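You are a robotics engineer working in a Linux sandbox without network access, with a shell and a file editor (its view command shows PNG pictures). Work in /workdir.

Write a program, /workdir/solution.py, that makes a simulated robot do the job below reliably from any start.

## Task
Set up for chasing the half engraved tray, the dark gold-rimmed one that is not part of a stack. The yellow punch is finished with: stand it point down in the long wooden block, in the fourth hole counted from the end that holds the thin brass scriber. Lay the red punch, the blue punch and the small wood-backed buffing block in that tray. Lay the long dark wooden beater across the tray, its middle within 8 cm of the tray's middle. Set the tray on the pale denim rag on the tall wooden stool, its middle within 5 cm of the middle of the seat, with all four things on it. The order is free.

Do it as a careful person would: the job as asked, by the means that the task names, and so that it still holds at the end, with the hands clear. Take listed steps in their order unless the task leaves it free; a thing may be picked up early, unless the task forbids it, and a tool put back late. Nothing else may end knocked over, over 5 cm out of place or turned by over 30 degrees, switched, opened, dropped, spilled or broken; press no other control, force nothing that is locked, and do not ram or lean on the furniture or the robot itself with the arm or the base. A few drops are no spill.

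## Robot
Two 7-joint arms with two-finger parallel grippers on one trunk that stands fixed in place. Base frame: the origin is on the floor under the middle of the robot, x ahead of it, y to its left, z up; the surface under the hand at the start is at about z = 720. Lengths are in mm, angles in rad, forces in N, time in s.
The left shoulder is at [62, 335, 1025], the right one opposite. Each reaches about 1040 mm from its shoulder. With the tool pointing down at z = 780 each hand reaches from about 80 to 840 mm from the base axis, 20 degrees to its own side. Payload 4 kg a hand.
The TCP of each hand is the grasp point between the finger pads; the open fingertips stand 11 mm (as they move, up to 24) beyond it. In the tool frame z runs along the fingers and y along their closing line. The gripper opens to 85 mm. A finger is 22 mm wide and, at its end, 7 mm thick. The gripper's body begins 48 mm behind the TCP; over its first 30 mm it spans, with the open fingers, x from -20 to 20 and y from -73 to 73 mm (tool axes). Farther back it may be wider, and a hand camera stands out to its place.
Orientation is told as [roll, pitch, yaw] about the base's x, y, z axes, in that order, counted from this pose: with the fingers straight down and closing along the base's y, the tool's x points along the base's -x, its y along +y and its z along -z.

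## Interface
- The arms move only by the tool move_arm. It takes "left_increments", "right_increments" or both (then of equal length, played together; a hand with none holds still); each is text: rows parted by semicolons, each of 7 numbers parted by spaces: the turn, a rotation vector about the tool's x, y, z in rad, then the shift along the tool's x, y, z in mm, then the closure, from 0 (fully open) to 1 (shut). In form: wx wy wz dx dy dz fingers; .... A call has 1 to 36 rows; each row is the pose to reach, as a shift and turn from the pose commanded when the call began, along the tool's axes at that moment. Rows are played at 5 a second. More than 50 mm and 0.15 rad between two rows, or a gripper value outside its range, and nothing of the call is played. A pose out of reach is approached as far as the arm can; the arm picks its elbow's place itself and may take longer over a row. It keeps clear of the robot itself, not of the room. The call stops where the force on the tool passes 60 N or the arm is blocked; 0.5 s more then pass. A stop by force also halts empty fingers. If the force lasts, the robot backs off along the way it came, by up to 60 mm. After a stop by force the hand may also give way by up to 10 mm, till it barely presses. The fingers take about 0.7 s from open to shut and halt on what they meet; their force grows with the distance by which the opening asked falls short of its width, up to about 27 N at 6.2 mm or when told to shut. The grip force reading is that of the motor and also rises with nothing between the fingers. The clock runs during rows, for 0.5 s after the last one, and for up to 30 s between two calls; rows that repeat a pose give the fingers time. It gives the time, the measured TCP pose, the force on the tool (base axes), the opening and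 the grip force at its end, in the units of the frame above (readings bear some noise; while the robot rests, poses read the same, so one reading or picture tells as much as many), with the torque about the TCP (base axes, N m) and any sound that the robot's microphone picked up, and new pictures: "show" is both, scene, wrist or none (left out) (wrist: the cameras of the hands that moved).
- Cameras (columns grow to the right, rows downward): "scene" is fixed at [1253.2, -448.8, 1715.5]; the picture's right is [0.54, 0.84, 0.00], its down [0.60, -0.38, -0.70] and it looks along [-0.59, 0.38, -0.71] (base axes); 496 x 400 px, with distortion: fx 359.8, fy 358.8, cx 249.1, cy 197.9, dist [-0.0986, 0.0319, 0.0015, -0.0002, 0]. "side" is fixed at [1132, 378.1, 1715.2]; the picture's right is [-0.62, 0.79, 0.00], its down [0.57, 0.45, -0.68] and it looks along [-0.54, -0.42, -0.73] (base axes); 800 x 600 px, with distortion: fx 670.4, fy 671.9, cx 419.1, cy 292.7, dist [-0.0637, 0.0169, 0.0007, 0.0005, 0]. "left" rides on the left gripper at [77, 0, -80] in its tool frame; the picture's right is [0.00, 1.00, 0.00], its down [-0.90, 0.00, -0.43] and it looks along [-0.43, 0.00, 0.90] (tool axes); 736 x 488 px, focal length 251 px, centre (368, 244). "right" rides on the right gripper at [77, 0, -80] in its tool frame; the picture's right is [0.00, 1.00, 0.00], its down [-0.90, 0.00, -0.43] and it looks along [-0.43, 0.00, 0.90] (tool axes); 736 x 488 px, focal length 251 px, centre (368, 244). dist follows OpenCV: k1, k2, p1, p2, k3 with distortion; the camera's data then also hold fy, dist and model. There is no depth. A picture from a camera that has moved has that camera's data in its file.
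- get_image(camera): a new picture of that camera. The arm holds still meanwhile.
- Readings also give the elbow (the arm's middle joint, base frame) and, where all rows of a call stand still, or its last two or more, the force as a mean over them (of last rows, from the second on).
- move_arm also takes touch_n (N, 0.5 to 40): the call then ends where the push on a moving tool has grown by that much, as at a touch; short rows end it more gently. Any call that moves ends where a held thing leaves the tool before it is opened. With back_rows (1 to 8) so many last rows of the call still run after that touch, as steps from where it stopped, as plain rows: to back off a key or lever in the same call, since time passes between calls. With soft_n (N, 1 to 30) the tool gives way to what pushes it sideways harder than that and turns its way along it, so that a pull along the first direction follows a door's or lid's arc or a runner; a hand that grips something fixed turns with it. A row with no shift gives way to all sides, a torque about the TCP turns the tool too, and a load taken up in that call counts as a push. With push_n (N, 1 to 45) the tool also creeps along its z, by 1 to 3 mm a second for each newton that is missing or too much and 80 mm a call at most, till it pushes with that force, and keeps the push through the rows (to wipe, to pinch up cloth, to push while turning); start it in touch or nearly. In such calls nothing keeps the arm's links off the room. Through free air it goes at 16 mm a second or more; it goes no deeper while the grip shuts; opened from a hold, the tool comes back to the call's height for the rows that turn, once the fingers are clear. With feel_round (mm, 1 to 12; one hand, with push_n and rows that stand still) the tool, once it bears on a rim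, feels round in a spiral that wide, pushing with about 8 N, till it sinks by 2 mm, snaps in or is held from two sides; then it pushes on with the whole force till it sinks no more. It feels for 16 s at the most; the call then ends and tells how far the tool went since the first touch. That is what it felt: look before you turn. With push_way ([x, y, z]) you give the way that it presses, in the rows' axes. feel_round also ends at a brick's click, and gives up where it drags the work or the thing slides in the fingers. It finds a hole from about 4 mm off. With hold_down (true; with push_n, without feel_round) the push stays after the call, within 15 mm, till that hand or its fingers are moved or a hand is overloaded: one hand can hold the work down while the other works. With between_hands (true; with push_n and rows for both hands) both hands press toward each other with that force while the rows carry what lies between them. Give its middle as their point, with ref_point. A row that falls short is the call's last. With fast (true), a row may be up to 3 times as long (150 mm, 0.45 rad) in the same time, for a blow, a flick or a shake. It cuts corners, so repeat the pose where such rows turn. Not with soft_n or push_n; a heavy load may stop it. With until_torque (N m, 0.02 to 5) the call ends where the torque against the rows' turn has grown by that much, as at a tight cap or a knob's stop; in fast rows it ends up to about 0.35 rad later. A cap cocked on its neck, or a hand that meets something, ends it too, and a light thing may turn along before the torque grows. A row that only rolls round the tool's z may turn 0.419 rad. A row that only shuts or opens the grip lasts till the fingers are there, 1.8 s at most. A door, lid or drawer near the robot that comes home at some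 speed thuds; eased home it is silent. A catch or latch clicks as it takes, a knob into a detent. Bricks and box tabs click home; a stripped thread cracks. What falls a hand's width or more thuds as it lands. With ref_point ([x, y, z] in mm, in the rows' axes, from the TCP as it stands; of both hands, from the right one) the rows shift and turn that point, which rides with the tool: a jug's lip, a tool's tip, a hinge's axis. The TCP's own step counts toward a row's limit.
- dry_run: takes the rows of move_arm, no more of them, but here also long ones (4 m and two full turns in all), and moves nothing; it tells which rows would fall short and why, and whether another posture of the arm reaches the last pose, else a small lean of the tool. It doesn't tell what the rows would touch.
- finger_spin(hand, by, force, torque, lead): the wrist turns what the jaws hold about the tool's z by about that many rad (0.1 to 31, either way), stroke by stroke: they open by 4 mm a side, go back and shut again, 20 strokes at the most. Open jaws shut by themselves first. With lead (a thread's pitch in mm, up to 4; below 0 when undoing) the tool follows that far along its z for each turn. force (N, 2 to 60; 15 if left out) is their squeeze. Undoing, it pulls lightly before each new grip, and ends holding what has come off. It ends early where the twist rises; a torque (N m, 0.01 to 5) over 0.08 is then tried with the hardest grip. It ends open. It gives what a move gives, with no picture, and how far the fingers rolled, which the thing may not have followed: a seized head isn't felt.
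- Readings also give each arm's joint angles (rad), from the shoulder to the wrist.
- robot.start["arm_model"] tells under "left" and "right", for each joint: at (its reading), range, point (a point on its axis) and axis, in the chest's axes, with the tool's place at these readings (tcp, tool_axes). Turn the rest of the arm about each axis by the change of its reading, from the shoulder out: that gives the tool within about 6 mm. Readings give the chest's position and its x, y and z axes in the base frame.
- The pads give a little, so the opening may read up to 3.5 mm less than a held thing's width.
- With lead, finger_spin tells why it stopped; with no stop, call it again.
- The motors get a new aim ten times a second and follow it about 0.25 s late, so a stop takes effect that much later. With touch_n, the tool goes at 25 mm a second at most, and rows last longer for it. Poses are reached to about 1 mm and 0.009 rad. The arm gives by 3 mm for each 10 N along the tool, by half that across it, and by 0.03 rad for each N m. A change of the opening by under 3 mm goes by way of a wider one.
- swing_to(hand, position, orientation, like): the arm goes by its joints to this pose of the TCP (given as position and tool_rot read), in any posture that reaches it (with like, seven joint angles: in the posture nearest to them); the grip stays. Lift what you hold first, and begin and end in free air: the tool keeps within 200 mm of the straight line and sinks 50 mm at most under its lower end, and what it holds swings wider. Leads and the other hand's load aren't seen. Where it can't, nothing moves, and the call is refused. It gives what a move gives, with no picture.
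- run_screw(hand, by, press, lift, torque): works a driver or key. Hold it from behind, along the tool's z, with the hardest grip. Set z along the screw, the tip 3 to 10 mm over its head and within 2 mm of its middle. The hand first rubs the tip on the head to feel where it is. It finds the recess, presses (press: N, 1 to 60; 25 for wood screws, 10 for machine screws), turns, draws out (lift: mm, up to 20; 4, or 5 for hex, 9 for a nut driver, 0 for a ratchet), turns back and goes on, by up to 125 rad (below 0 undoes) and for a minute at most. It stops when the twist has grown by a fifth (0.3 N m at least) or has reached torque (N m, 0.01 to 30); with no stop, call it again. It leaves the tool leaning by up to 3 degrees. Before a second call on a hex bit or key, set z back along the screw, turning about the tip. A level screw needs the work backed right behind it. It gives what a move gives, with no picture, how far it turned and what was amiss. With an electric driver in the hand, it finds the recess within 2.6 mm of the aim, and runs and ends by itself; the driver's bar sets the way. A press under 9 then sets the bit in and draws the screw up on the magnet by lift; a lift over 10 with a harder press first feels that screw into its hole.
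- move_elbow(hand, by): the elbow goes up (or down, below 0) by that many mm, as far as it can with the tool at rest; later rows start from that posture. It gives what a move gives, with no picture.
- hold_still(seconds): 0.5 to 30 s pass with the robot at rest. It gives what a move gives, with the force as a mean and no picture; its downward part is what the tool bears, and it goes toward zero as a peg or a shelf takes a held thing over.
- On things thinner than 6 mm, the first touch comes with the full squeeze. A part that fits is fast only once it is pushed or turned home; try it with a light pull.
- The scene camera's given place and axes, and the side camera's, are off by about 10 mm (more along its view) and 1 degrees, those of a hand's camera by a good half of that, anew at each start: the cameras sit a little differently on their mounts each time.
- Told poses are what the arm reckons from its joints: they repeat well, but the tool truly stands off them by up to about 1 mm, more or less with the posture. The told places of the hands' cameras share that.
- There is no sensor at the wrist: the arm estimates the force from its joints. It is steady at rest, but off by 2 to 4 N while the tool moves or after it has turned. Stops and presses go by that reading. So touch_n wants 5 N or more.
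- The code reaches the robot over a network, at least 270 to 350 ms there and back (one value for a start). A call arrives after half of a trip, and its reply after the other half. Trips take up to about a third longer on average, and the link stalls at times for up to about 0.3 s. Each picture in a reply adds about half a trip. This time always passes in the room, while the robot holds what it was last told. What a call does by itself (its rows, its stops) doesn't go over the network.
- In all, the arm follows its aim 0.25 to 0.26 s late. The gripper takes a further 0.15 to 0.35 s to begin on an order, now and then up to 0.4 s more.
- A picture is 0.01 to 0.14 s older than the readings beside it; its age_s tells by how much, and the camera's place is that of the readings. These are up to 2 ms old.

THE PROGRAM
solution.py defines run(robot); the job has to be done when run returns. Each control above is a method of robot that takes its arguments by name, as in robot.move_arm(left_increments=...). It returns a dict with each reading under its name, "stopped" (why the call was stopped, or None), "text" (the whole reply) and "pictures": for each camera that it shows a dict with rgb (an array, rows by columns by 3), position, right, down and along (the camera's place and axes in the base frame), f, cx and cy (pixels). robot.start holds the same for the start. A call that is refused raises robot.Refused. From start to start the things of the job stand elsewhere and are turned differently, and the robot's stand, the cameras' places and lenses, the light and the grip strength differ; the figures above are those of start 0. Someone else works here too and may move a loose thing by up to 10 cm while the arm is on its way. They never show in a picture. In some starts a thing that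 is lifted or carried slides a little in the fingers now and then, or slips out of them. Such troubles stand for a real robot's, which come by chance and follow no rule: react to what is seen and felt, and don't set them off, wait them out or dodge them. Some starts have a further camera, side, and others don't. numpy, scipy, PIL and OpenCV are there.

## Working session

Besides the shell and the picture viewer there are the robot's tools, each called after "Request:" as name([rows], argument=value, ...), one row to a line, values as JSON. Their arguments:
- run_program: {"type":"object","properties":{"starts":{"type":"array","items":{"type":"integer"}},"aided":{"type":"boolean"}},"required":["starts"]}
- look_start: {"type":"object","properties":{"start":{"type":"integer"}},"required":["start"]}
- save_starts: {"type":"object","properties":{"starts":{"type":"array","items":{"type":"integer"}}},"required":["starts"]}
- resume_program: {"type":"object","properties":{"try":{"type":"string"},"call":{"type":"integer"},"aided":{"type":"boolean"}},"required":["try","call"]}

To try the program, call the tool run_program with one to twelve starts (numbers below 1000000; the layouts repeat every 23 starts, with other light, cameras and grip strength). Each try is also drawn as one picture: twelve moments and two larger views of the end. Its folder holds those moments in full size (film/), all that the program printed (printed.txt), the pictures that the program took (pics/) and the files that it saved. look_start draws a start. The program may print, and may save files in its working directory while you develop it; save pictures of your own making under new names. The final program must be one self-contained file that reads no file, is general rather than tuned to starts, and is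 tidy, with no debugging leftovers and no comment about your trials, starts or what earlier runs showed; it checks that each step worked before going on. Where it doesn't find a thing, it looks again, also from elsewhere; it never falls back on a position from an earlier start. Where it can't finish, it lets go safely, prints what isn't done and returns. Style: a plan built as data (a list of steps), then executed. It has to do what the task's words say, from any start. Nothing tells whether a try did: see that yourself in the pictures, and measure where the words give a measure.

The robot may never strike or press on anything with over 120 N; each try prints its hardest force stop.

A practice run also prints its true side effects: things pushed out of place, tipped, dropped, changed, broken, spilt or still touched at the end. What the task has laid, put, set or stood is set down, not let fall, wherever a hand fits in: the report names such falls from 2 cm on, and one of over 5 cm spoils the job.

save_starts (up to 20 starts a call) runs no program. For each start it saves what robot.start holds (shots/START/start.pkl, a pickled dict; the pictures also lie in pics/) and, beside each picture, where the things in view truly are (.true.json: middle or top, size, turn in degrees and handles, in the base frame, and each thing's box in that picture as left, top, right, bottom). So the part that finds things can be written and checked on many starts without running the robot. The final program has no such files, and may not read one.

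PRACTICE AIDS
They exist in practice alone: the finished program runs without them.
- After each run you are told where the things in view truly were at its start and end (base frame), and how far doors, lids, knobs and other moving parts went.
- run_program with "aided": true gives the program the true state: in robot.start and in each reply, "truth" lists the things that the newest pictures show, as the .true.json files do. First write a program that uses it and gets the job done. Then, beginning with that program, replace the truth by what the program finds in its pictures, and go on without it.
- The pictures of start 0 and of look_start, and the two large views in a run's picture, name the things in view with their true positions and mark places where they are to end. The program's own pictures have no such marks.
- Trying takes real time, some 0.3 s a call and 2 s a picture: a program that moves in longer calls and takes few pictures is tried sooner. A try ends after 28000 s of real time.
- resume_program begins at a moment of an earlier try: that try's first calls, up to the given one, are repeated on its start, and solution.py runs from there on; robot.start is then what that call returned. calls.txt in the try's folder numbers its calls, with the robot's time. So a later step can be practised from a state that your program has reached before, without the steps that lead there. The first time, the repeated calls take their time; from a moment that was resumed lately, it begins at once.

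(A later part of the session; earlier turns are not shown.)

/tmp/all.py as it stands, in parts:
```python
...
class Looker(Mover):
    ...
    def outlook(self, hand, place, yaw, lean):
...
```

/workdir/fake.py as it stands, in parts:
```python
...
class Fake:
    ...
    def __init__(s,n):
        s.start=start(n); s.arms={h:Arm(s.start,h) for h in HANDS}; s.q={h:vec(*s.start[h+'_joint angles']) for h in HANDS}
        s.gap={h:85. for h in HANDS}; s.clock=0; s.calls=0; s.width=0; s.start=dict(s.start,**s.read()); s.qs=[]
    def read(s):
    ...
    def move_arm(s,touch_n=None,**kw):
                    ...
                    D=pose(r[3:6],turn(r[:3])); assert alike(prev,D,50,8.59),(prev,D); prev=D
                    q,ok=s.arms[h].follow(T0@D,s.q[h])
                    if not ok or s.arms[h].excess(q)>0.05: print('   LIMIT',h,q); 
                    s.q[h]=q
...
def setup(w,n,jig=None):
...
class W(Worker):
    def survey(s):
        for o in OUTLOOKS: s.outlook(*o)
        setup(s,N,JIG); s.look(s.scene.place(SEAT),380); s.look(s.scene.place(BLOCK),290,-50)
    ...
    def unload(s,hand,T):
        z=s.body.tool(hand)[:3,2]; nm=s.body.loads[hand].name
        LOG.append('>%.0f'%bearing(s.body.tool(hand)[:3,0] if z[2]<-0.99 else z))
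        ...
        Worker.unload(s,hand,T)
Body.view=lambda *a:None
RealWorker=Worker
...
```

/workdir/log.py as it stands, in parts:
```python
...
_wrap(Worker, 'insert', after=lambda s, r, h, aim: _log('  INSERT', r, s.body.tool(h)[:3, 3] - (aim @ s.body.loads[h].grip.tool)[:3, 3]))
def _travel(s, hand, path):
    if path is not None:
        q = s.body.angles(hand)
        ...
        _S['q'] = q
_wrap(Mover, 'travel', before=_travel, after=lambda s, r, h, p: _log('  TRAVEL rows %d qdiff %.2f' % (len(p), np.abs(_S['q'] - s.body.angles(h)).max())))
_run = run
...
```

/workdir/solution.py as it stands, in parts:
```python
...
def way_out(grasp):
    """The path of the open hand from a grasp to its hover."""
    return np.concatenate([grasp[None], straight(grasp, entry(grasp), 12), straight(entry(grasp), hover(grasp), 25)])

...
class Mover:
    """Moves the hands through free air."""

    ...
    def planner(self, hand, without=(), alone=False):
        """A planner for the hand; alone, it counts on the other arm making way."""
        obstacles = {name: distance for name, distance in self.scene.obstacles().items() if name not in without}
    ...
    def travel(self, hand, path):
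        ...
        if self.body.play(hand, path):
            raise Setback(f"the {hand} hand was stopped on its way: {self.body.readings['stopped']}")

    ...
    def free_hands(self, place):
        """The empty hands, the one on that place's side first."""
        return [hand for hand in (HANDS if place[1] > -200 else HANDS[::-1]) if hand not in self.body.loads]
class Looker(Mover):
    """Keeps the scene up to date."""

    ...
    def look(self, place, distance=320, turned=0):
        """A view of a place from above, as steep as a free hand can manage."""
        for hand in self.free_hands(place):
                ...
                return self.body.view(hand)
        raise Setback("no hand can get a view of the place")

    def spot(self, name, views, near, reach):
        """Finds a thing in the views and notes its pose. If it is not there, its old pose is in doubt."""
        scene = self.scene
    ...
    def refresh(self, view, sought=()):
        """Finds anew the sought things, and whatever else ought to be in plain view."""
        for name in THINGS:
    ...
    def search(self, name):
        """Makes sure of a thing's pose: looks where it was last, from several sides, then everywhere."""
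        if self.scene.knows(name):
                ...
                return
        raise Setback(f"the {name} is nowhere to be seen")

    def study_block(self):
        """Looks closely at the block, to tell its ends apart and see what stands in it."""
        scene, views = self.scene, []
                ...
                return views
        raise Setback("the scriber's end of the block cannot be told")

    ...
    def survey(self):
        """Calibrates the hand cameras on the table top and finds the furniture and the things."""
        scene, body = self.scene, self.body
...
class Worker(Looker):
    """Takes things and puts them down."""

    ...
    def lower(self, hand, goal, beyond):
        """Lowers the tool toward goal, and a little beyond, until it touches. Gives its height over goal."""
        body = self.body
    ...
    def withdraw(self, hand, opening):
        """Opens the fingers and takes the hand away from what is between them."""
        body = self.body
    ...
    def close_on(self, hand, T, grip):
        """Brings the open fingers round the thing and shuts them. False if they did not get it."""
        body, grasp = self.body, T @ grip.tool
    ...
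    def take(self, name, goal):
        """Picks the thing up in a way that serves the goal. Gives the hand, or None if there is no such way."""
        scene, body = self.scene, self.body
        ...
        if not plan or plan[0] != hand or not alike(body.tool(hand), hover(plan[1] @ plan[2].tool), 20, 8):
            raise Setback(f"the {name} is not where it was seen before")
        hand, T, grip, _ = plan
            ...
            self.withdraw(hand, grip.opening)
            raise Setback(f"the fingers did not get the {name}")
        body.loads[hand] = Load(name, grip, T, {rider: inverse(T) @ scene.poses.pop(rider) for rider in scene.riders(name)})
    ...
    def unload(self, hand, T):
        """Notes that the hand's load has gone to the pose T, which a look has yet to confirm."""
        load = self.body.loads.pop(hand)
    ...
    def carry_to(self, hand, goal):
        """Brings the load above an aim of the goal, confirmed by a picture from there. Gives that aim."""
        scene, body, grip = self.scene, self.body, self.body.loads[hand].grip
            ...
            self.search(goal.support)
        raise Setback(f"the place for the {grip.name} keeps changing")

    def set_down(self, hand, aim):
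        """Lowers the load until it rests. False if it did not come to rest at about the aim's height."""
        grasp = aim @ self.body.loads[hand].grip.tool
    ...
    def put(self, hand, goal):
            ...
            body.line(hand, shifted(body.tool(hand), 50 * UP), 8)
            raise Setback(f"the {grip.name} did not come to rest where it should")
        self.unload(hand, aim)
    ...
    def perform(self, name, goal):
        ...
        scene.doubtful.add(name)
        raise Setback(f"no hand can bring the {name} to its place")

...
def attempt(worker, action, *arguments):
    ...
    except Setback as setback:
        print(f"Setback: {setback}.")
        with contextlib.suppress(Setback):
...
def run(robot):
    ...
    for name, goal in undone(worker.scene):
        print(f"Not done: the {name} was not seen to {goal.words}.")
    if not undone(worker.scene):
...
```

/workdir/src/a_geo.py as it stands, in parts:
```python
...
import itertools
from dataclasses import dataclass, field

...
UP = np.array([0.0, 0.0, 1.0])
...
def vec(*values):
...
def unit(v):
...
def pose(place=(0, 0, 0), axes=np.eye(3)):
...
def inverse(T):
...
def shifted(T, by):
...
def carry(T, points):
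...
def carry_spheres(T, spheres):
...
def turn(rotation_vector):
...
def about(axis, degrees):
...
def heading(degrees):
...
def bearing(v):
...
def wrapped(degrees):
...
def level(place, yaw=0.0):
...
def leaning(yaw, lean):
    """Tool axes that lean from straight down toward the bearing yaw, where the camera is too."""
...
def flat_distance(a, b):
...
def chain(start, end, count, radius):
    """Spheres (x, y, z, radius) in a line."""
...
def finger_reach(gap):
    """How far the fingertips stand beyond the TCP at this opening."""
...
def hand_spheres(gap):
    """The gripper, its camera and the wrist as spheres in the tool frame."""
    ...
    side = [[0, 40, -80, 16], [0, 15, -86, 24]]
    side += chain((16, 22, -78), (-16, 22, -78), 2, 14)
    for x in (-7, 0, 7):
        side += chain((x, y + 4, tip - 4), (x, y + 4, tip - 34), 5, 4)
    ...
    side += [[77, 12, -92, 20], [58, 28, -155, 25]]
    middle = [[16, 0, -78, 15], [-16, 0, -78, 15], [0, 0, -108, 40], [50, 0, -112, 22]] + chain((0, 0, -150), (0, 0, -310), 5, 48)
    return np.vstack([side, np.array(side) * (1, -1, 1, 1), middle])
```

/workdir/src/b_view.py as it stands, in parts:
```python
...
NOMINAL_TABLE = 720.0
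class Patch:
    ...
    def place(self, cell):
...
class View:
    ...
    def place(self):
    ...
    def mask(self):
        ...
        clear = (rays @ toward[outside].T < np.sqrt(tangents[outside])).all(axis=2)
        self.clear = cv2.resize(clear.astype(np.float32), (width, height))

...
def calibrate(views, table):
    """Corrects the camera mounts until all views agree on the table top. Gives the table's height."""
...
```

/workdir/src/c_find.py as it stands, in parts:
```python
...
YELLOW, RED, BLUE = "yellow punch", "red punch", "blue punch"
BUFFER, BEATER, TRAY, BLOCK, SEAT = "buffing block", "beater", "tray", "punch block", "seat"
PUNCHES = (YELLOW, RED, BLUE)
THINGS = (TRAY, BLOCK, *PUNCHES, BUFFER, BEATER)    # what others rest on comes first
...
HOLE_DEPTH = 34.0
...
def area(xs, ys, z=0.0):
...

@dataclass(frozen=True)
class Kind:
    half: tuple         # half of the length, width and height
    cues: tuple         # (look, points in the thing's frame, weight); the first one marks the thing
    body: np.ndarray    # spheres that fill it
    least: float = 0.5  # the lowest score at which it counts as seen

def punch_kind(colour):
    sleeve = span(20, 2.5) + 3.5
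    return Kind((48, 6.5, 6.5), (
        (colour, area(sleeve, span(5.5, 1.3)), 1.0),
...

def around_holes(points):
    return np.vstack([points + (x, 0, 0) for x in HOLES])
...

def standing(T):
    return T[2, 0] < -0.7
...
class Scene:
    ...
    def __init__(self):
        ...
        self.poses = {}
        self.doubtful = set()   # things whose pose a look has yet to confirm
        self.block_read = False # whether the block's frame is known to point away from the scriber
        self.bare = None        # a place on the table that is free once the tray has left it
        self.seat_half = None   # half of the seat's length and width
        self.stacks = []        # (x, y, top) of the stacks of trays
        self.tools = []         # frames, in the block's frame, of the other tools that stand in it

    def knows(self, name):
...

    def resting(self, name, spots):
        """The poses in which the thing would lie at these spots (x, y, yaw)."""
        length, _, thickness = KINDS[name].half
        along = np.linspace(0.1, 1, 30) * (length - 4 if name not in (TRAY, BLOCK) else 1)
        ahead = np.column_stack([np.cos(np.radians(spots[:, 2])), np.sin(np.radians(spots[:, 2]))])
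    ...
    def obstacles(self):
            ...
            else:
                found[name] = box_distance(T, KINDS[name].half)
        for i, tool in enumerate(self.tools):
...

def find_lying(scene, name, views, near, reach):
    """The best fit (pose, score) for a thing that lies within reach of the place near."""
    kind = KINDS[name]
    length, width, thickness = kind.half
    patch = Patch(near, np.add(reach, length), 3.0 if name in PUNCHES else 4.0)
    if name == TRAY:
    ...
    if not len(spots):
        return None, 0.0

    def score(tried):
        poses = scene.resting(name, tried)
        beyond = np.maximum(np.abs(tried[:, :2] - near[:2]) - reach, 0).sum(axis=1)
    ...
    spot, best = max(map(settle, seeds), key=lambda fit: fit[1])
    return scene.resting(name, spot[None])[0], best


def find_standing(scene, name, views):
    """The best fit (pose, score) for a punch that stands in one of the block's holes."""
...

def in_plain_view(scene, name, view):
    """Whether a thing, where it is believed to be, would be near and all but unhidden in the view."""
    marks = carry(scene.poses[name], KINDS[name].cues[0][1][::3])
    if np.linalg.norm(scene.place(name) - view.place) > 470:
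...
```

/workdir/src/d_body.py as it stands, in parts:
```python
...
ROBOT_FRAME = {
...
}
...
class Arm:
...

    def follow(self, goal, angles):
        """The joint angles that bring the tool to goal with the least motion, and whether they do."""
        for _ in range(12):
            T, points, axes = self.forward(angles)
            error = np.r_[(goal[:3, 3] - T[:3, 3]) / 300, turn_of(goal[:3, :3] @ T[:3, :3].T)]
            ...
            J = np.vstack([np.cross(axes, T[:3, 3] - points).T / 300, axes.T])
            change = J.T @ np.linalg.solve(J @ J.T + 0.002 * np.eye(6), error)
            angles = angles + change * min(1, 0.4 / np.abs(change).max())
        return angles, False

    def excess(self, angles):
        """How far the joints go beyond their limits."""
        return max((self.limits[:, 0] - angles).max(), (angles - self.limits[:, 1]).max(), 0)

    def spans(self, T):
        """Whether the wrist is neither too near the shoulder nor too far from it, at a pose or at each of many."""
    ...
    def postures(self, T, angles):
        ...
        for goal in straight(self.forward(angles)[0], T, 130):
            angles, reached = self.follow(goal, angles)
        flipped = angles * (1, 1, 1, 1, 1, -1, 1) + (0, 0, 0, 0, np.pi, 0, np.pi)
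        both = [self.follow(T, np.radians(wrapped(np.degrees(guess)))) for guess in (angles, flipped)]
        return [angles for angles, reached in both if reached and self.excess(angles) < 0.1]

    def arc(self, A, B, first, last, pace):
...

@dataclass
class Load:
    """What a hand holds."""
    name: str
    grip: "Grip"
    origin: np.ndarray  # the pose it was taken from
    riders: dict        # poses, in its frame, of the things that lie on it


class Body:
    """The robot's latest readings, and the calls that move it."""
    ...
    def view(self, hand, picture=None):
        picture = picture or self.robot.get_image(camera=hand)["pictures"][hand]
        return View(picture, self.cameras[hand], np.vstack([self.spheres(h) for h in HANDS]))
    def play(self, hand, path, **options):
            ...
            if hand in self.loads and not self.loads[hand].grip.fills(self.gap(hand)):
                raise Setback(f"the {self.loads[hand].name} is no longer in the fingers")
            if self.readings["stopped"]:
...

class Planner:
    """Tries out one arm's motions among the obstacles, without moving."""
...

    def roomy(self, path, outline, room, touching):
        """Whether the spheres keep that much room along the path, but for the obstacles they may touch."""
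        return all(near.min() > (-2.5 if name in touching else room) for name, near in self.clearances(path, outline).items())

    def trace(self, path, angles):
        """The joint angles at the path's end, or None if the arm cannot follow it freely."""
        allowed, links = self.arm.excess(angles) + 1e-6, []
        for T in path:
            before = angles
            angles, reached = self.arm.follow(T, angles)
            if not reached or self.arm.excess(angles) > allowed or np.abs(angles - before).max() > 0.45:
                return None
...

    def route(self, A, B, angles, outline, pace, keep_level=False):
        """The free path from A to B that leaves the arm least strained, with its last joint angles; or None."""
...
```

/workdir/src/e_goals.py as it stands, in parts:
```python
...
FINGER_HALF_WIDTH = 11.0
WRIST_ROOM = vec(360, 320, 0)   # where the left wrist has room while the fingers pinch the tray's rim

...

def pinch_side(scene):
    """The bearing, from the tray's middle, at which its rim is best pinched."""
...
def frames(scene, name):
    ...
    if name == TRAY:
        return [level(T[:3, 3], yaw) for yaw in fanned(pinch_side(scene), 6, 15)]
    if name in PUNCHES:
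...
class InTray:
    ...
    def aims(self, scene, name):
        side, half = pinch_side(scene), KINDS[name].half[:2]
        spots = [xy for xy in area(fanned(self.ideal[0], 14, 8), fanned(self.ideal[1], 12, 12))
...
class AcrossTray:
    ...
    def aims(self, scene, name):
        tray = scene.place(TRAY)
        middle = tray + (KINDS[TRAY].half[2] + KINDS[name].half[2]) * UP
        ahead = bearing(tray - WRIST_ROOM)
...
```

View /workdir/v/a.png

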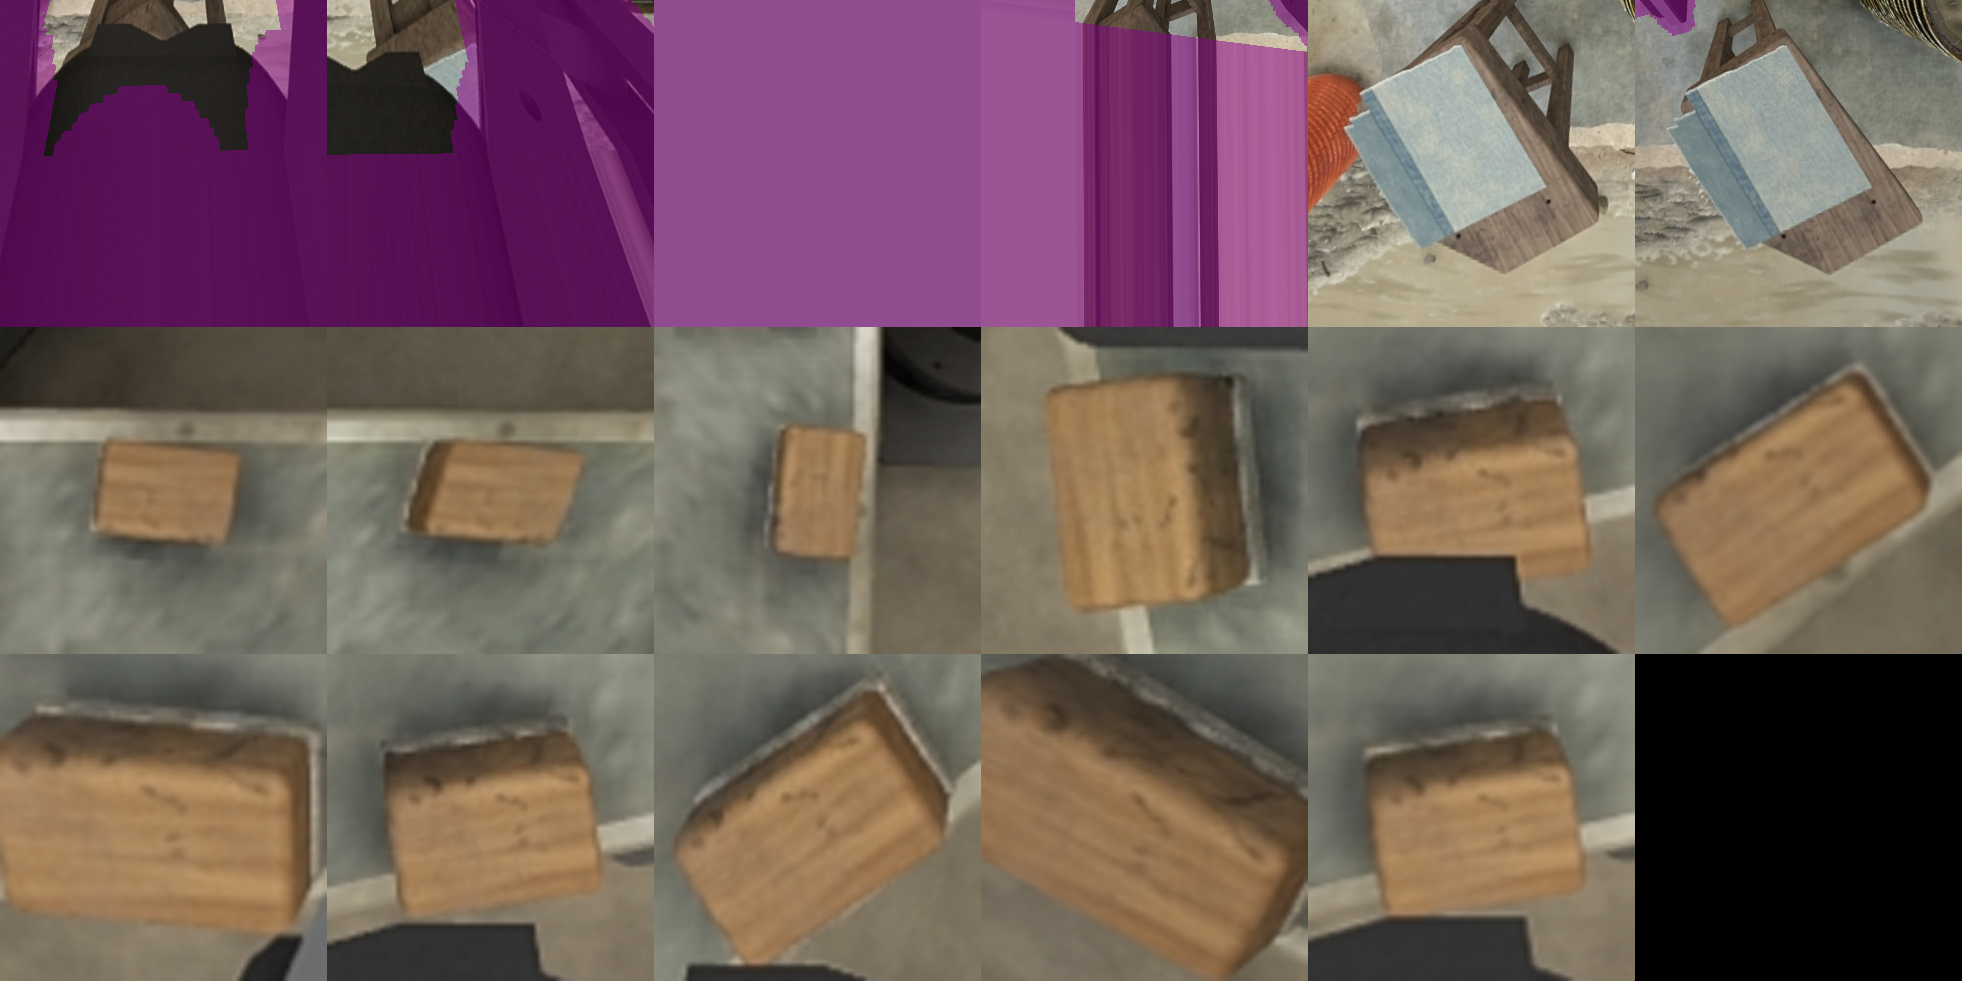

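```bash
cd /workdir; python lg.py 011_start3 "SURVEY|INSERT|CLOSE|LOWER|SETBACK|MISSING|END" 0 0 | head -48| cut -c1-200; grep SURVEY runs/011_start3/log.txt | cut -c100-; python lg.py 011_start0 "CLOSE tray" 6 24 hal | cut -c1-130; grep -h qdiff runs/011_start*/log.txt | awk '{print $5}' | sort -n | tail -8 | tr '\n' ' '
```

```text
SURVEY table 723.0 seat [1022.5 258.4 1076.5] [110.9 80.5] stacks [array([659.2, 572. , 1010.1])] tools 2 mounts [array([8.6, 6.2, 1.5, -4.7, -10.5, -6. ]), array([-7.7, 
 CLOSE blue punch True tool-grasp [0.1 0.3 0.8] z [68.5 -68.8 -23.8]
 LOWER 1.8
 LOWER -6.0
 CLOSE yellow punch True tool-grasp [0. -0.3 -3.8] z [31. -1.7 -95. ]
 spot punch MISSING 0.33 
 INSERT True [0.2 0.5 -2.2]
SETBACK the red punch is not where it was seen before
SETBACK the yellow punch is not where it was seen before
 LOWER -5.5
 CLOSE red punch True tool-grasp [-0.3 0.1 -3.6] z [0.2 0. -100. ]
 LOWER -4.1
 CLOSE buffing block True tool-grasp [-0.2 -0.2 0.3] z [-0.2 -0.1 -100. ]
 LOWER 1.4
 CLOSE tray True tool-grasp [0.2 -1. 0.9] z [33.2 -72.3 -60.6]
 LOWER 5.0
 CLOSE beater True tool-grasp [0.5 -0.3 0. ] z [-0.2 0.1 -100. ]
SETBACK the beater is no longer in the fingers
 CLOSE beater True tool-grasp [0.5 -0.3 1.2] z [-0.4 0.3 -100. ]
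 LOWER 1.2
 CLOSE beater True tool-grasp [-0.5 -1.2 1.1] z [0.1 -0.4 -100. ]
 LOWER 1.2
 CLOSE beater True tool-grasp [-0. -0.7 0.5] z [-0. -0.6 -100. ]
SETBACK the beater is no longer in the fingers
 CLOSE beater False tool-grasp [0.3 0.3 0.3] z [0.5 0.2 -100. ]
SETBACK the fingers did not get the beater
 CLOSE beater False tool-grasp [0.1 0.1 -0.1] z [-0.1 -0.4 -100. ]
SETBACK the fingers did not get the beater
 CLOSE beater False tool-grasp [0.6 -0. -0.2] z [-0.1 -0.8 -100. ]
SETBACK the fingers did not get the beater
 CLOSE beater False tool-grasp [-0.1 -0.2 1.1] z [0.1 0.1 -100. ]
SETBACK the fingers did not get the beater
END cpu=86
)] tools 2 mounts [array([  8.6,   6.2,   1.5,  -4.7, -10.5,  -6. ]), array([-7.7,  3.2, 11. ,  2.8, -1.5, -0.8])]
 #137 move t=361 l n=5 p=[460.5 76.2 779.1] F=[-0.8 1.4 3. ] gap=21.6 gf=0 
 #138 move t=363 l n=9 touch p=[473.4 43.7 752.3] F=[-0.1 0.7 -0.9] gap=21.6 gf=0 
 #139 move t=365 l n=1 p=[473.1 43. 753.4] F=[1.3 -2.1 0.2] gap=3.2 gf=23 
 CLOSE tray True tool-grasp [-0.4 -0.7 1.1] z [30.4 -73.5 -60.6]
 #140 move t=368 l n=12 p=[472. 44.1 822.3] F=[-0.7 -1.1 -6.7] gap=4.0 gf=24 
 #141 move t=375 l n=24 p=[496.3 57.8 1217.3] F=[-1. 0.9 -7.9] gap=4.8 gf=25 
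 #142 move t=380 l n=24 p=[783.4 204. 1215.2] F=[-1.6 -1.2 -8.5] gap=8.0 gf=28 
 #143 move t=384 l n=10 p=[891.9 258.7 1218.5] F=[-2.2 -1.5 -9.3] gap=8.3 gf=27 
 AIM [1035.2 208. 1095. ] 161
 #144 move t=389 l n=21 touch p=[893. 258.6 1116.4] F=[-0.3 1.1 -3.5] gap=3.5 gf=23 
 #145 move t=391 l n=13 touch p=[892.3 259.4 1111. ] F=[1.8 -0.2 -0.1] gap=3.2 gf=23 stopped in row 7 (left hand): the force on th
 LOWER 4.0
 #146 move t=394 l n=1 p=[890.7 260. 1108.4] F=[0.7 -0.2 1.1] gap=22.1 gf=0 
 #147 move t=396 l n=5 p=[857.1 270.5 1136.2] F=[0.5 0.8 -0.2] gap=22.1 gf=0 
 #148 move t=398 l n=4 p=[857.6 272.7 1224.3] F=[0.7 -1.1 -0.7] gap=22.1 gf=0 
 #149 move t=404 l n=24 p=[859.6 230.3 1308.3] F=[1.5 -1.4 -4.3] gap=85.1 gf=0 
 #150 pic left hal[1039. 203. 1095.]/-43.0/1
 spot tray ok 0.35 [1039.7 204.6 1095. ] 0 err=[0.7 1.6 0. ] yaw 0
STEP beater cpu=51
 #151 move t=410 l n=15 p=[329.2 429.8 1152.4] F=[0.6 -1.9 -2.5] gap=85.1 gf=0 
 #152 move t=416 r n=24 p=[541.7 -468.1 946.6] F=[-2.1 -1.1 1.8] gap=71.2 gf=0 
 #153 move t=417 r n=5 p=[566.5 -487.5 878.3] F=[-0.7 1. -0.7] gap=71.2 gf=0 
0.07 0.08 0.08 0.09 0.10 0.11 0.16 0.18 
```

```bash
cd /workdir; cat > t9.py <<'EOF'
from fake import *
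import fake
for n in (7,15,20,6):
    r=Fake(n); w=W(r); setup(w,n); sc=w.scene; b=w.body
    for k in (YELLOW,RED,BLUE,BUFFER): del sc.poses[k]
    w.park('right'); w.park('left'); print(n,sc.place(TRAY),'park q',b.angles('left'))
    g=grips(TRAY,None,None)[0]; P=w.planner('left',[TRAY],alone=True); aims=OnSeat(35).aims(sc,TRAY)
    for T in frames(sc,TRAY)[:7]:
        G=T@g.tool; cl={k:round(float(v.min()),1) for k,v in P.clearances(way_out(G)[:6],hand_spheres(22)).items() if v.min()<15}
        reach=[round(np.linalg.norm(carry(X,(0,0,-310))-P.arm.shoulder)) for X in (G,entry(G),hover(G),shifted(G,70*UP))]
        f=w.planner('left',alone=True).route(b.tool('left'),hover(G),b.angles('left'),hand_spheres(85),40)
        a=f and P.trace(np.concatenate([way_out(G)[::-2],straight(G,shifted(G,70*UP),40)]),f[1])
        br=a is not None and w.plan_bringing(P,g,shifted(G,70*UP),a,aims,5)
        print('  az %.0f'%bearing(T[:3,0]),cl,reach,f and f[1],a is not None,bool(br))
EOF
python t9.py
```

```text
7 [480. -50. 741.] park q [-0.02 -0.07  0.31  1.59  0.02  1.62  0.33]
  az 108 {'table': 5.1, 'punch block': 0.3} [306, 291, 287, 295] None False False
  az 102 {'table': 5.1, 'punch block': -16.2, 'tool 0': 3.6, 'tool 1': 2.4} [345, 335, 331, 335] [ 0.05  0.65  0.26  2.25 -1.48  1.08 -1.87] True False
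  az 114 {'table': 5.1} [270, 248, 243, 256] None False False
  az 96 {'table': 5.1, 'punch block': -27.6, 'tool 0': -17.5, 'tool 1': -22.2} [386, 380, 377, 377] [ 0.18  0.72  0.46  2.11 -1.39  1.27 -1.93] True False
  az 120 {'table': 5.1} [237, 208, 203, 222] None False False
  az 90 {'table': 5.1, 'punch block': -27.6, 'tool 0': -27.3, 'tool 1': -45.3, 'stack 0': -2.6} [427, 425, 422, 418] None False False
  az 126 {'table': 5.1} [211, 175, 168, 194] None False False
15 [480. -50. 741.] park q [ 0.09 -0.08  0.4   1.6   0.03  1.62  0.32]
  az 108 {'table': 5.1, 'punch block': 0.3} [306, 290, 286, 294] [ 2.21 -1.03  2.    2.41  0.21 -0.06  2.79] True True
  az 102 {'table': 5.1, 'punch block': -16.2, 'tool 0': 3.6, 'tool 1': 2.4} [345, 335, 331, 335] None False False
  az 114 {'table': 5.1} [270, 248, 243, 256] None False False
  az 96 {'table': 5.1, 'punch block': -27.6, 'tool 0': -17.5, 'tool 1': -22.2} [385, 380, 376, 376] [ 0.14  0.71  0.4   2.1  -1.37  1.23 -1.94] True False
  az 120 {'table': 5.1} [237, 208, 202, 222] None False False
  az 90 {'table': 5.1, 'punch block': -27.6, 'tool 0': -27.3, 'tool 1': -45.3, 'stack 0': -2.6} [426, 425, 422, 418] None False False
  az 126 {'table': 5.1} [211, 175, 168, 193] None False False
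20 [480.   0. 741.] park q [ 0.61 -0.13  0.84  1.61  0.1   1.62  1.01]
  az 111 {'table': 5.1, 'punch block': 8.2} [291, 279, 275, 278] [ 0.16  0.68  0.61  2.43 -1.55  1.29 -1.71] True False
  az 105 {'table': 5.1, 'punch block': -10.2, 'tool 0': 13.4, 'tool 1': 12.9} [330, 324, 320, 320] [ 2.01 -1.18  1.85  2.3   0.69  0.27  2.44] True True
  az 117 {'table': 5.1} [253, 235, 230, 238] None False False
  az 99 {'table': 5.1, 'punch block': -21.4, 'tool 0': -9.0, 'tool 1': -11.6} [371, 368, 365, 361] [ 0.13  0.74  0.58  2.14 -1.35  1.36 -1.86] True False
  az 123 {'table': 5.1} [217, 193, 187, 201] None False False
  az 93 {'table': 5.1, 'punch block': -27.6, 'tool 0': -24.8, 'tool 1': -36.4, 'stack 0': 9.5} [412, 413, 410, 403] [ 0.02  0.75  0.41  1.98 -1.22  1.32 -1.96] False False
  az 129 {'table': 5.1} [188, 155, 147, 168] None False False
6 [480. -50. 741.] park q [ 0.05 -0.08  0.37  1.6   0.03  1.62  0.32]
  az 108 {'table': 5.1, 'punch block': 0.3} [306, 290, 286, 294] [ 2.21 -1.04  1.99  2.41  0.14 -0.06  2.85] False False
  az 102 {'table': 5.1, 'punch block': -16.2, 'tool 0': 3.6, 'tool 1': 2.4} [345, 334, 331, 335] None False False
  az 114 {'table': 5.1} [269, 247, 243, 256] None False False
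  az 96 {'table': 5.1, 'punch block': -27.6, 'tool 0': -17.5, 'tool 1': -22.2} [385, 379, 376, 376] [ 0.13  0.71  0.38  2.1  -1.37  1.21 -1.95] True False
  az 120 {'table': 5.1} [237, 208, 202, 221] None False False
  az 90 {'table': 5.1, 'punch block': -27.6, 'tool 0': -27.3, 'tool 1': -45.3, 'stack 0': -2.6} [426, 424, 422, 418] None False False
  az 126 {'table': 5.1} [210, 174, 167, 193] None False False
```

```bash
cd /workdir; python - <<'EOF'
import re
def sub(p,pairs):
    s=open(p).read()
    for a,b in pairs:
        assert a in s,(p,a)
        s=s.replace(a,b)
    open(p,'w').write(s)
sub('src/a_geo.py',[("from dataclasses import dataclass, field","from dataclasses import dataclass, field, replace"),
 ("    side += chain((16, 22, -78), (-16, 22, -78), 2, 14)\n","    side += chain((16, 22, -78), (-16, 22, -78), 2, 14) + chain((10, 13, -58), (-10, 13, -58), 2, 10)\n"),
 ("[0, 0, -108, 40], [50, 0, -112, 22]] + chain((0, 0, -150), (0, 0, -310), 5, 48)","[0, 0, -108, 40], [50, 0, -112, 22]]\n    middle += chain((10, 0, -58), (-10, 0, -58), 2, 10) + chain((0, 0, -150), (0, 0, -310), 5, 48)")])
sub('src/b_view.py',[("        self.clear = cv2.resize(clear.astype(np.float32), (width, height))","        self.clear = cv2.resize(cv2.erode(clear.astype(np.float32), np.ones((3, 3))), (width, height))")])
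sub('src/c_find.py',[
("class Kind:\n","class Kind:\n    \"\"\"The shape and looks of a thing as it lies.\"\"\"\n    name: str\n"),
("@dataclass(frozen=True)\nclass Kind","@dataclass(frozen=True, eq=False)\nclass Kind"),
("def punch_kind(colour):\n","def punch_kind(name, colour):\n"),("Kind((48, 6.5, 6.5), (","Kind(name, (48, 6.5, 6.5), ("),
])
s=open('src/c_find.py').read()
a=s.index("def around_holes"); b=s.index("def standing")
s=s[:a]+'''def filling(half, radius):
    """Spheres that fill a box."""
    return spheres(np.array(list(itertools.product(*(span(h - radius, 1.2 * radius) if h - radius > 0.6 * radius else
                                                     np.unique([radius - h, h - radius]) for h in half)))), radius)


def buffer_kind(width, height):
    return Kind(BUFFER, (35, width, height), (
        ("wood", area(span(33, 4), span(width - 1.5, 3), height - 9), 1.0),
        ("wood", outline(35, width, (2, 5, 8), 5, height - 9), -1.0),
    ), filling((35, width, height), 9), least=0.55)


def beater_kind(width, height):
    z = height - 12
    return Kind(BEATER, (179, width, height), (
        ("brown", area(span(168, 8), span(width - 3.5, 5), z), 1.0),
        ("brown", area(span(165, 10), np.outer((-1, 1), width + vec(2.5, 5.5, 9.5)).ravel(), z), -0.6),
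        ("brown", area((-192, -187, -182, 182, 187, 192), (-10, 0, 10), z), -0.2),
        ("brown", area((-176, -171, -166, 166, 171, 176), (-10, 0, 10), z), 0.2),
    ), filling((179, width, height), 15), least=0.6)


def around_holes(points):
    return np.vstack([points + (x, 0, 0) for x in HOLES])


KINDS = {kind.name: kind for kind in (
    punch_kind(YELLOW, "yellow"),
    punch_kind(RED, "red"),
    punch_kind(BLUE, "blue"),
    buffer_kind(22.5, 17),
    beater_kind(23.5, 15),
    Kind(BLOCK, (130, 36, 21), (
        ("wood", area(span(126, 9), (-33, -25, -15, 15, 25, 33), 21), 0.6),
        ("wood", area(span(126, 9), (-43, -39, 39, 43), 21), -0.2),
        ("wood", area((-160, -150, -140, -134, 134, 140, 150, 160), span(30, 10), 21), -0.3),
        ("wood", area((-126, -120, -114, 114, 120, 126), span(30, 10), 21), 0.3),
        ("dark", around_holes(outline(6, 6, (1.5, 0, -3), 4, 21)), 0.8),
        ("dark", around_holes(outline(6, 6, (3.5, 5), 4, 21)), -0.8),
    ), np.empty((0, 4)), least=0.8),
    Kind(TRAY, (161, 161, 21), (
        ("gold", np.vstack([rings([155], 17), rings([157.5], 19), rings([160], 20)]), 1.0),
        ("gold", rings((163, 165), 20), -0.7),
        ("gold", rings((144, 148), 11), -0.3),
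    ), np.vstack([spheres(rings([r], z, 48), 8) for r, z in ((153, 13), (122, -3), (85, -12.5))]), least=0.2),
)}

# Other ways in which a thing may come to lie when it falls.
TUMBLED = {
    BUFFER: [buffer_kind(17, 22.5)],
    BEATER: [beater_kind(15, 23.5)],
}


'''+s[b:]
open('src/c_find.py','w').write(s)
sub('src/c_find.py',[
("        self.doubtful = set()   # things whose pose a look has yet to confirm\n        self.block_read = False # whether the block's frame is known to point away from the scriber\n        self.bare = None        # a place on the table that is free once the tray has left it\n        self.seat_half = None   # half of the seat's length and width\n        self.stacks = []        # (x, y, top) of the stacks of trays\n        self.tools = []         # frames, in the block's frame, of the other tools that stand in it\n",
"""        self.kinds = dict(KINDS)
        self.scores = {}            # of the sightings that the poses come from
        self.doubtful = set()       # things whose pose a look has yet to confirm
        self.fallen = set()         # things that have slipped from the fingers and not been set down since
        self.block_read = False     # whether the block's frame is known to point away from the scriber
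        self.tools = []             # frames, in the block's frame, of the other tools that stand in it
        self.seat_half = None       # half of the seat's length and width
        self.stacks = []            # (x, y, top) of the stacks of trays
        self.bare = None            # a place on the table that is free of anything but the tray
"""),
('''    def resting(self, name, spots):
        """The poses in which the thing would lie at these spots (x, y, yaw)."""
        length, _, thickness = KINDS[name].half
''','''    def resting(self, kind, spots):
        """The poses in which a thing would lie at these spots (x, y, yaw)."""
        name, (length, _, thickness) = kind.name, kind.half
'''),
("box_distance(T, KINDS[name].half)","box_distance(T, self.kinds[name].half)"),
('''def find_lying(scene, name, views, near, reach):
    """The best fit (pose, score) for a thing that lies within reach of the place near."""
    kind = KINDS[name]
    length, width, thickness = kind.half
''','''Sighting = collections.namedtuple("Sighting", "score kind pose")


def find_lying(scene, kind, views, near, reach):
    """The best fit for a thing that lies within reach of the place near."""
    name, (length, width, thickness) = kind.name, kind.half
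'''),
("        return None, 0.0\n","        return Sighting(0.0, kind, None)\n"),
("poses = scene.resting(name, tried)","poses = scene.resting(kind, tried)"),
("    return scene.resting(name, spot[None])[0], best","    return Sighting(best, kind, scene.resting(kind, spot[None])[0])"),
])
s=open('src/c_find.py').read()
a=s.index("def find_standing"); b=s.index("def in_plain_view")
s=s[:a]+'''def find_standing(scene, kind, views):
    """The best fit for a punch that stands, or leans, in one of the block's holes."""
    cues = [(look, points[points[:, 0] < 8], weight) for look, points, weight in kind.cues[:4]]
    fits = []
    for number in range(1, len(HOLES) + 1):
        pivot = scene.hole(number) - 7 * UP

        def leaned(leans, view):
            frame = upright((0, 0, kind.half[0] - HOLE_DEPTH + 7), bearing(view.place - pivot))
            return np.array([pose(pivot, turn(np.radians([*lean, 0]))) @ frame for lean in leans])

        def score(leans):
            return sum(scores(cues, leaned(leans, v), [v]) for v in views) / len(views) - 0.0005 * (leans ** 2).sum(axis=1) + 0.15

        lean, best = climb(score, (0, 0), (5, 5), rounds=8)
        fits.append(Sighting(best, kind, leaned([lean], views[0])[0]))
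    return max(fits, key=lambda fit: fit.score)


def find(scene, name, views, near, reach):
    """The sighting of a thing that the views show near that place, or None."""
    kinds = [KINDS[name], *TUMBLED.get(name, [])] if name in scene.fallen else [scene.kinds[name]]
    fits = [find_lying(scene, kind, views, near, reach) for kind in kinds]
    if name in PUNCHES and BLOCK in scene.poses and flat_distance(scene.place(BLOCK), near) < np.max(reach) + 130:
        fits.append(find_standing(scene, KINDS[name], views))
    best = max(fits, key=lambda fit: fit.score)
    find.score = best.score
    return best if best.score > best.kind.least else None


'''+s[b:]
s=s.replace("marks = carry(scene.poses[name], KINDS[name].cues[0][1][::3])","marks = carry(scene.poses[name], scene.kinds[name].cues[0][1][::3])")
open('src/c_find.py','w').write(s)

sub('src/d_body.py',[
('''    def follow(self, goal, angles):
        """The joint angles that bring the tool to goal with the least motion, and whether they do."""
        for _ in range(12):
''','''    def follow(self, goal, angles, limited=True):
        """The joint angles that bring the tool to goal with the least motion, and whether they do."""
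        low, high = np.minimum(self.limits[:, 0], angles), np.maximum(self.limits[:, 1], angles)
        for _ in range(12):
'''),
('''            change = J.T @ np.linalg.solve(J @ J.T + 0.002 * np.eye(6), error)
            angles = angles + change * min(1, 0.4 / np.abs(change).max())
''','''            for _ in range(2):      # a joint that is at its limit leaves the work to the others
                change = J.T @ np.linalg.solve(J @ J.T + 0.002 * np.eye(6), error)
                stuck = np.where(change < 0, angles <= low, angles >= high)
                if not (limited and stuck.any()):
                    break
                J[:, stuck] = 0
            angles = angles + change * 0.4 / max(np.abs(change).max(), 0.4)
            angles = np.clip(angles, low, high) if limited else angles
'''),
('''    def excess(self, angles):
        """How far the joints go beyond their limits."""
        return max((self.limits[:, 0] - angles).max(), (angles - self.limits[:, 1]).max(), 0)

''',''),
("            angles, reached = self.follow(goal, angles)\n        flipped","            angles, _ = self.follow(goal, angles, limited=False)\n        flipped"),
('''        both = [self.follow(T, np.radians(wrapped(np.degrees(guess)))) for guess in (angles, flipped)]
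        return [angles for angles, reached in both if reached and self.excess(angles) < 0.1]
''','''        both = [self.follow(T, np.clip(np.radians(wrapped(np.degrees(guess))), *self.limits.T)) for guess in (angles, flipped)]
        return [angles for angles, reached in both if reached]
'''),
("        allowed, links = self.arm.excess(angles) + 1e-6, []\n","        links = []\n"),
("if not reached or self.arm.excess(angles) > allowed or np.abs","if not reached or np.abs"),
('''    def roomy(self, path, outline, room, touching):
        """Whether the spheres keep that much room along the path, but for the obstacles they may touch."""
        return all(near.min() > (-2.5 if name in touching else room) for name, near in self.clearances(path, outline).items())
''','''    def room(self, path, outline, touching=()):
        """The least clearance of the spheres along the path, but for obstacles that they only touch."""
        nearest = {name: near.min() for name, near in self.clearances(path, outline).items()}
        return min(near for name, near in nearest.items() if name not in touching or near < -4)
'''),
('''    name: str
    grip: "Grip"
''','''    grip: "Grip"
'''),
("self.loads[hand].name","self.loads[hand].grip.name"),
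])
s=open('src/d_body.py').read()
a=s.index("    def route(self")
s=s[:a]+'''    def route(self, A, B, angles, grip=None):
        """The free way from A to B that is shortest and strains the arm least, with what the grip holds; or None."""
        postures = self.arm.postures(B, angles)
        if not postures:
            return None
        outline, pace = (grip.holding(), PACES.get(grip.name, 32)) if grip else (hand_spheres(OPEN), 40)
        plain, arcs = swivels(A, B, pace), [self.arm.arc(A, B, angles, posture, pace) for posture in postures]
        choices = [plain[:1] + arcs] if grip is None else [plain, arcs] if grip.name in PUNCHES else [plain]
        for room, bases in itertools.product((30, 12), choices):
            routes = []
            for base in bases:
                free = (path for path in detours(A, base, pace) if self.arm.spans(path[3:]).all() and self.airy(A, path, outline, room))
                traced = (Route(path, self.trace(path, angles)) for path in itertools.islice(free, 3))
                routes += itertools.islice((route for route in traced if route.angles is not None), 1)
            if routes:
                return min(routes, key=Route.cost)
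        return None


'''
s=s.replace('''class Planner:''','''@dataclass
class Route:
    path: np.ndarray    # the tool's poses, one a row
    angles: np.ndarray  # the joints at its end

    def cost(self):
        return strain(self.angles) + 0.03 * len(self.path)


class Planner:''').replace("RISES = ","PACES = {TRAY: 18, BEATER: 25}  # mm a row\nRISES = ")
open('src/d_body.py','w').write(s)

s=open('src/e_goals.py').read()
a=s.index("@dataclass(frozen=True)\nclass Grip"); b=s.index("def pinch_side")
s=s[:a]+'''@dataclass(frozen=True, eq=False)
class Grip:
    kind: Kind
    tool: np.ndarray    # the tool's pose in the thing's frame
    width: float        # of the thing between the pads
    opening: float      # of the fingers before and after

    @property
    def name(self):
        return self.kind.name

    def thing(self):
        """The held thing as spheres in the tool frame."""
        return carry_spheres(inverse(self.tool), self.kind.body)

    def holding(self):
        return np.vstack([hand_spheres(self.width), self.thing()])

    def fills(self, gap):
        return 0.4 * self.width < gap < self.width + 20


def top_grip(kind, yaw, lean, above, along=0.0, slack=24.0):
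    """Fingers that straddle the thing at `along`, their lowest corner `above` its underside."""
    length, width, thickness = kind.half
    width, axes = 2 * (length if yaw % 180 else width), leaning(yaw, lean)
    tips = vec(along, 0, above - thickness + FINGER_HALF_WIDTH * abs(np.sin(np.radians(lean))))
    tips[:2] += min(thickness, 10) * axes[:2, 2]
    return Grip(kind, pose(tips - finger_reach(width) * axes[:, 2], axes), width, min(width + slack, OPEN))


def rim_grip(skew):
    """A pinch that lies flat on the tray's sloping wall, on its x side."""
    return Grip(KINDS[TRAY], pose((152, 0, 12), leaning(180, 53) @ about("z", 90) @ about("y", skew)), 3.5, 22)


def grips(kind, T, aim):
    """The ways to take a thing that is at the pose T and is to end like the pose aim, best first."""
    if kind.name == TRAY:
        return [rim_grip(skew) for skew in (0, 10, -10)]
    if kind.name in PUNCHES and (standing(T) or standing(aim)):
        return [top_grip(kind, 180, -lean, -4 if standing(T) else 1, along=-10) for lean in (18, 26, 12)]
    if kind.name in PUNCHES:
        return [top_grip(kind, yaw, lean, 1, along, slack) for along, slack in ((0, 24), (0, 12), (-28, 12), (18, 12))
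                for lean in (0, 15, -15, 30, 50) for yaw in (0, 180)]
    if kind.name == BUFFER:
        return [top_grip(kind, yaw, lean, 2 * kind.half[2] - 28, 0, slack) for slack in (24, 12)
                for lean in (0, -15, 15, -28, 28, 50) for yaw in (0, 90)]
    return [top_grip(kind, 0, lean, 2 * kind.half[2] - 25, along) for along in (0, 15, -15) for lean in (0, 20, 45, 52, 58)]


'''+s[b:]
open('src/e_goals.py','w').write(s)
sub('src/e_goals.py',[
("fanned(pinch_side(scene), 6, 15)","fanned(pinch_side(scene), 2, 40)"),
("WRIST_ROOM = vec(360, 320, 0) ","WRIST_ROOM = vec(345, 320, 0) "),
("pinch_side(scene), KINDS[name].half[:2]","pinch_side(scene), scene.kinds[name].half[:2]"),
("scene.resting(name, ","scene.resting(scene.kinds[name], "),
("(KINDS[TRAY].half[2] + KINDS[name].half[2])","(KINDS[TRAY].half[2] + scene.kinds[name].half[2])"),
])
EOF
cat > src/f_work.py <<'EOF'
# ------------------------------------------------------------------ looking and handling

CAMERA_PLACE, CAMERA_AXIS = vec(77, 0, -80), unit(vec(-0.43, 0, 0.9))     # in the tool frame
TABLE_MIDDLE, TABLE_REACH = vec(560, 0, NOMINAL_TABLE), vec(380, 750)
PARKED = {"left": vec(350, 430, 1100), "right": vec(350, -430, 1100)}

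# Poses high above everything from which the bench is surveyed: hand, place, yaw and lean of the tool.
OUTLOOKS = [
    ("right", (380, -420, 1130), 90, 20),
    ("left", (400, 230, 1200), -90, 20),
    ("left", (540, 300, 1300), -10, 50),
    ("left", (600, 40, 1300), 15, 50),
]
FURTHER_OUTLOOKS = [
    ("left", (400, 420, 1250), 20, 30),
    ("left", (520, 480, 1320), 30, 55),
    ("right", (450, -560, 1200), -30, 25),
    ("right", (560, -250, 1320), 10, 55),
    ("right", (450, -100, 1200), 40, 25),
]

AMPLE_ROOM, LEAST_ROOM = 8.0, 1.5
LEAD_IN, HOVER, LIFT, ABOVE = 45.0, 90.0, 70.0, (110.0, 60.0)
GUARD_N, TOUCH_N = 9, 6


class Impasse(Setback):
    """There is no way to do a step as things stand."""


def entry(grasp):
    return grasp @ pose((0, 0, -LEAD_IN))


def hover(grasp):
    return shifted(entry(grasp), HOVER * UP)


def way_out(grasp):
    """The path of the open hand from a grasp to its hover."""
    return np.concatenate([grasp[None], straight(grasp, entry(grasp), 16), straight(entry(grasp), hover(grasp), 25)])


def other(hand):
    return HANDS[1 - HANDS.index(hand)]


def by_room(options, room_of):
    """The options with ample room in their own order, then the tight ones, the roomiest first."""
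    tight = []
    for option in options:
        room = room_of(option)
        if room >= AMPLE_ROOM:
            yield option
        elif room >= LEAST_ROOM:
            tight.append((room, option))
    yield from (option for _, option in sorted(tight, key=lambda pair: -pair[0]))


class Mover:
    """Moves the hands through free air."""

    def __init__(self, robot):
        self.body, self.scene = Body(robot), Scene()

    def planner(self, hand, without=(), alone=False):
        """A planner for the hand; alone, it counts on the other arm making way."""
        obstacles = {name: distance for name, distance in self.scene.obstacles().items() if name not in without}
        if not alone:
            obstacles["other arm"] = spheres_distance(self.body.spheres(other(hand)))
        return Planner(self.body.arms[hand], obstacles | ROBOT_FRAME)

    def travel(self, hand, route):
        if self.body.play(hand, route.path):
            raise Setback(f"the {hand} hand was stopped on its way: {self.body.readings['stopped']}")

    def go(self, hand, goals):
        """Takes the empty hand to the first of the goals that it can get to. False if there is none."""
        planner, start = self.planner(hand), self.body.tool(hand)
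        clear = (goal for goal in goals if planner.arm.spans(goal) and planner.room(goal[None], hand_spheres(OPEN)) > 25)
        route = next(filter(None, (planner.route(start, goal, self.body.angles(hand)) for goal in itertools.islice(clear, 12))), None)
        if route:
            self.travel(hand, route)
        return bool(route)

    def park(self, hand):
        if hand not in self.body.loads and np.linalg.norm(self.body.tool(hand)[:3, 3] - PARKED[hand]) > 90:
            if not self.go(hand, [pose(PARKED[hand] + rise * UP, leaning(yaw, 0)) for yaw in fanned(0, 60, 3) for rise in (0, 80)]):
                raise Setback(f"the {hand} hand finds no free way back")

    def free_hands(self, place):
        """The empty hands, the one on that place's side first."""
        return [hand for hand in (HANDS if place[1] > -200 else HANDS[::-1]) if hand not in self.body.loads]


class Looker(Mover):
    """Keeps the scene up to date."""

    def view_from(self, hand, goals):
        """A view from the first of the tool poses that the hand can get to, or None."""
        self.body.openings[hand] = OPEN
        return self.body.view(hand) if self.go(hand, goals) else None

    def outlooks(self, poses):
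        """Views from those of the poses that a free hand can get to."""
        for hand, place, yaw, lean in poses:
            if hand not in self.body.loads:
                if flat_distance(place, self.body.tool(other(hand))[:3, 3]) < 300:
                    self.park(other(hand))
                view = self.view_from(hand, [pose(vec(*place) + rise * UP, leaning(yaw, lean)) for rise in (0, 60)])
                if view:
                    yield view

    def look(self, place, distance=320, turned=0):
        """A view of a place from above, as steep as a free hand can manage."""
        for hand in self.free_hands(place):
            self.park(other(hand))
            outward, goals = bearing(place - self.body.arms[hand].shoulder), []
            for lean, farther, yaw in itertools.product((25, 42, 58), (0, 70), fanned(outward + turned, 30, 5)):
                axes = leaning(yaw, lean)
                goals.append(pose(place - axes @ (CAMERA_PLACE + (distance + farther) * CAMERA_AXIS), axes))
            view = self.view_from(hand, goals)
            if view:
                return view
        raise Setback("no hand can get a view of the place")

    def spot(self, name, views, near, reach):
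        """Finds a thing in the views and notes its pose. If it is not there, its old pose is in doubt."""
        scene = self.scene
        sighting, old = find(scene, name, views, near, reach), scene.poses.get(name)
        if sighting is None:
            scene.doubtful.add(name)
            return False
        scene.doubtful.discard(name)
        score, kind, T = sighting
        if name == BLOCK and old is not None:
            T = T @ level((0, 0, 0), 0 if old[:3, 0] @ T[:3, 0] > 0 else 180)
            scene.block_read &= alike(old, T, 15, 10)
            if alike(old, T, 6, 3) and score < scene.scores[name] - 0.02:
                return True     # the clearer sighting stands
        scene.scores[name], scene.kinds[name], scene.poses[name] = score, kind, T
        return True

    def refresh(self, view, sought=()):
        """Finds anew the sought things, and whatever else ought to be in plain view."""
        for name in THINGS:
            if name in self.scene.poses and (name in sought or in_plain_view(self.scene, name, view)):
                self.spot(name, [view], self.scene.place(name), 130)

    def search(self, name):
        """Makes sure of a thing's pose: looks where it was last, from several sides, then everywhere."""
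        if self.scene.knows(name):
            return
        if name in self.scene.poses:
            near = self.scene.place(name)
            for distance, turned, reach in ((320, 0, 150), (400, -80, 300), (400, 80, 300)):
                view = self.look(near, distance, turned)
                self.refresh(view)
                if self.spot(name, [view], near, reach):
                    return
        if name == SEAT or not any(self.spot(name, [view], TABLE_MIDDLE, TABLE_REACH) for view in self.outlooks(OUTLOOKS + FURTHER_OUTLOOKS)):
            raise Impasse(f"the {name} is nowhere to be seen")

    def study_block(self):
        """Looks closely at the block, to tell its ends apart and see what stands in it."""
        scene, views = self.scene, []
        for turned in (-50, 0, -100, 50):
            self.search(BLOCK)
            views.append(self.look(scene.place(BLOCK), 290, turned))
            self.refresh(views[-1], [BLOCK])
            for name in PUNCHES:
                if not scene.knows(name):
                    self.spot(name, views[-1:], scene.place(BLOCK), 150)
            scene.block_read = scene.knows(BLOCK) and read_block(scene, views[-2:])
            if scene.block_read:
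                return views
        raise Setback("the scriber's end of the block cannot be told")

    def note_seat(self, views):
        found = find_seat(views)
        if found:
            self.scene.poses[SEAT], self.scene.seat_half = found
        return bool(found)

    def survey(self):
        """Calibrates the hand cameras on the table top and finds the furniture and the things."""
        scene, body = self.scene, self.body
        views = [body.view(hand, body.robot.start["pictures"][hand]) for hand in HANDS]
        views += self.outlooks(OUTLOOKS)
        scene.table = calibrate(views, scene.table)
        scene.stacks, further = find_stacks(scene, views), self.outlooks(FURTHER_OUTLOOKS)
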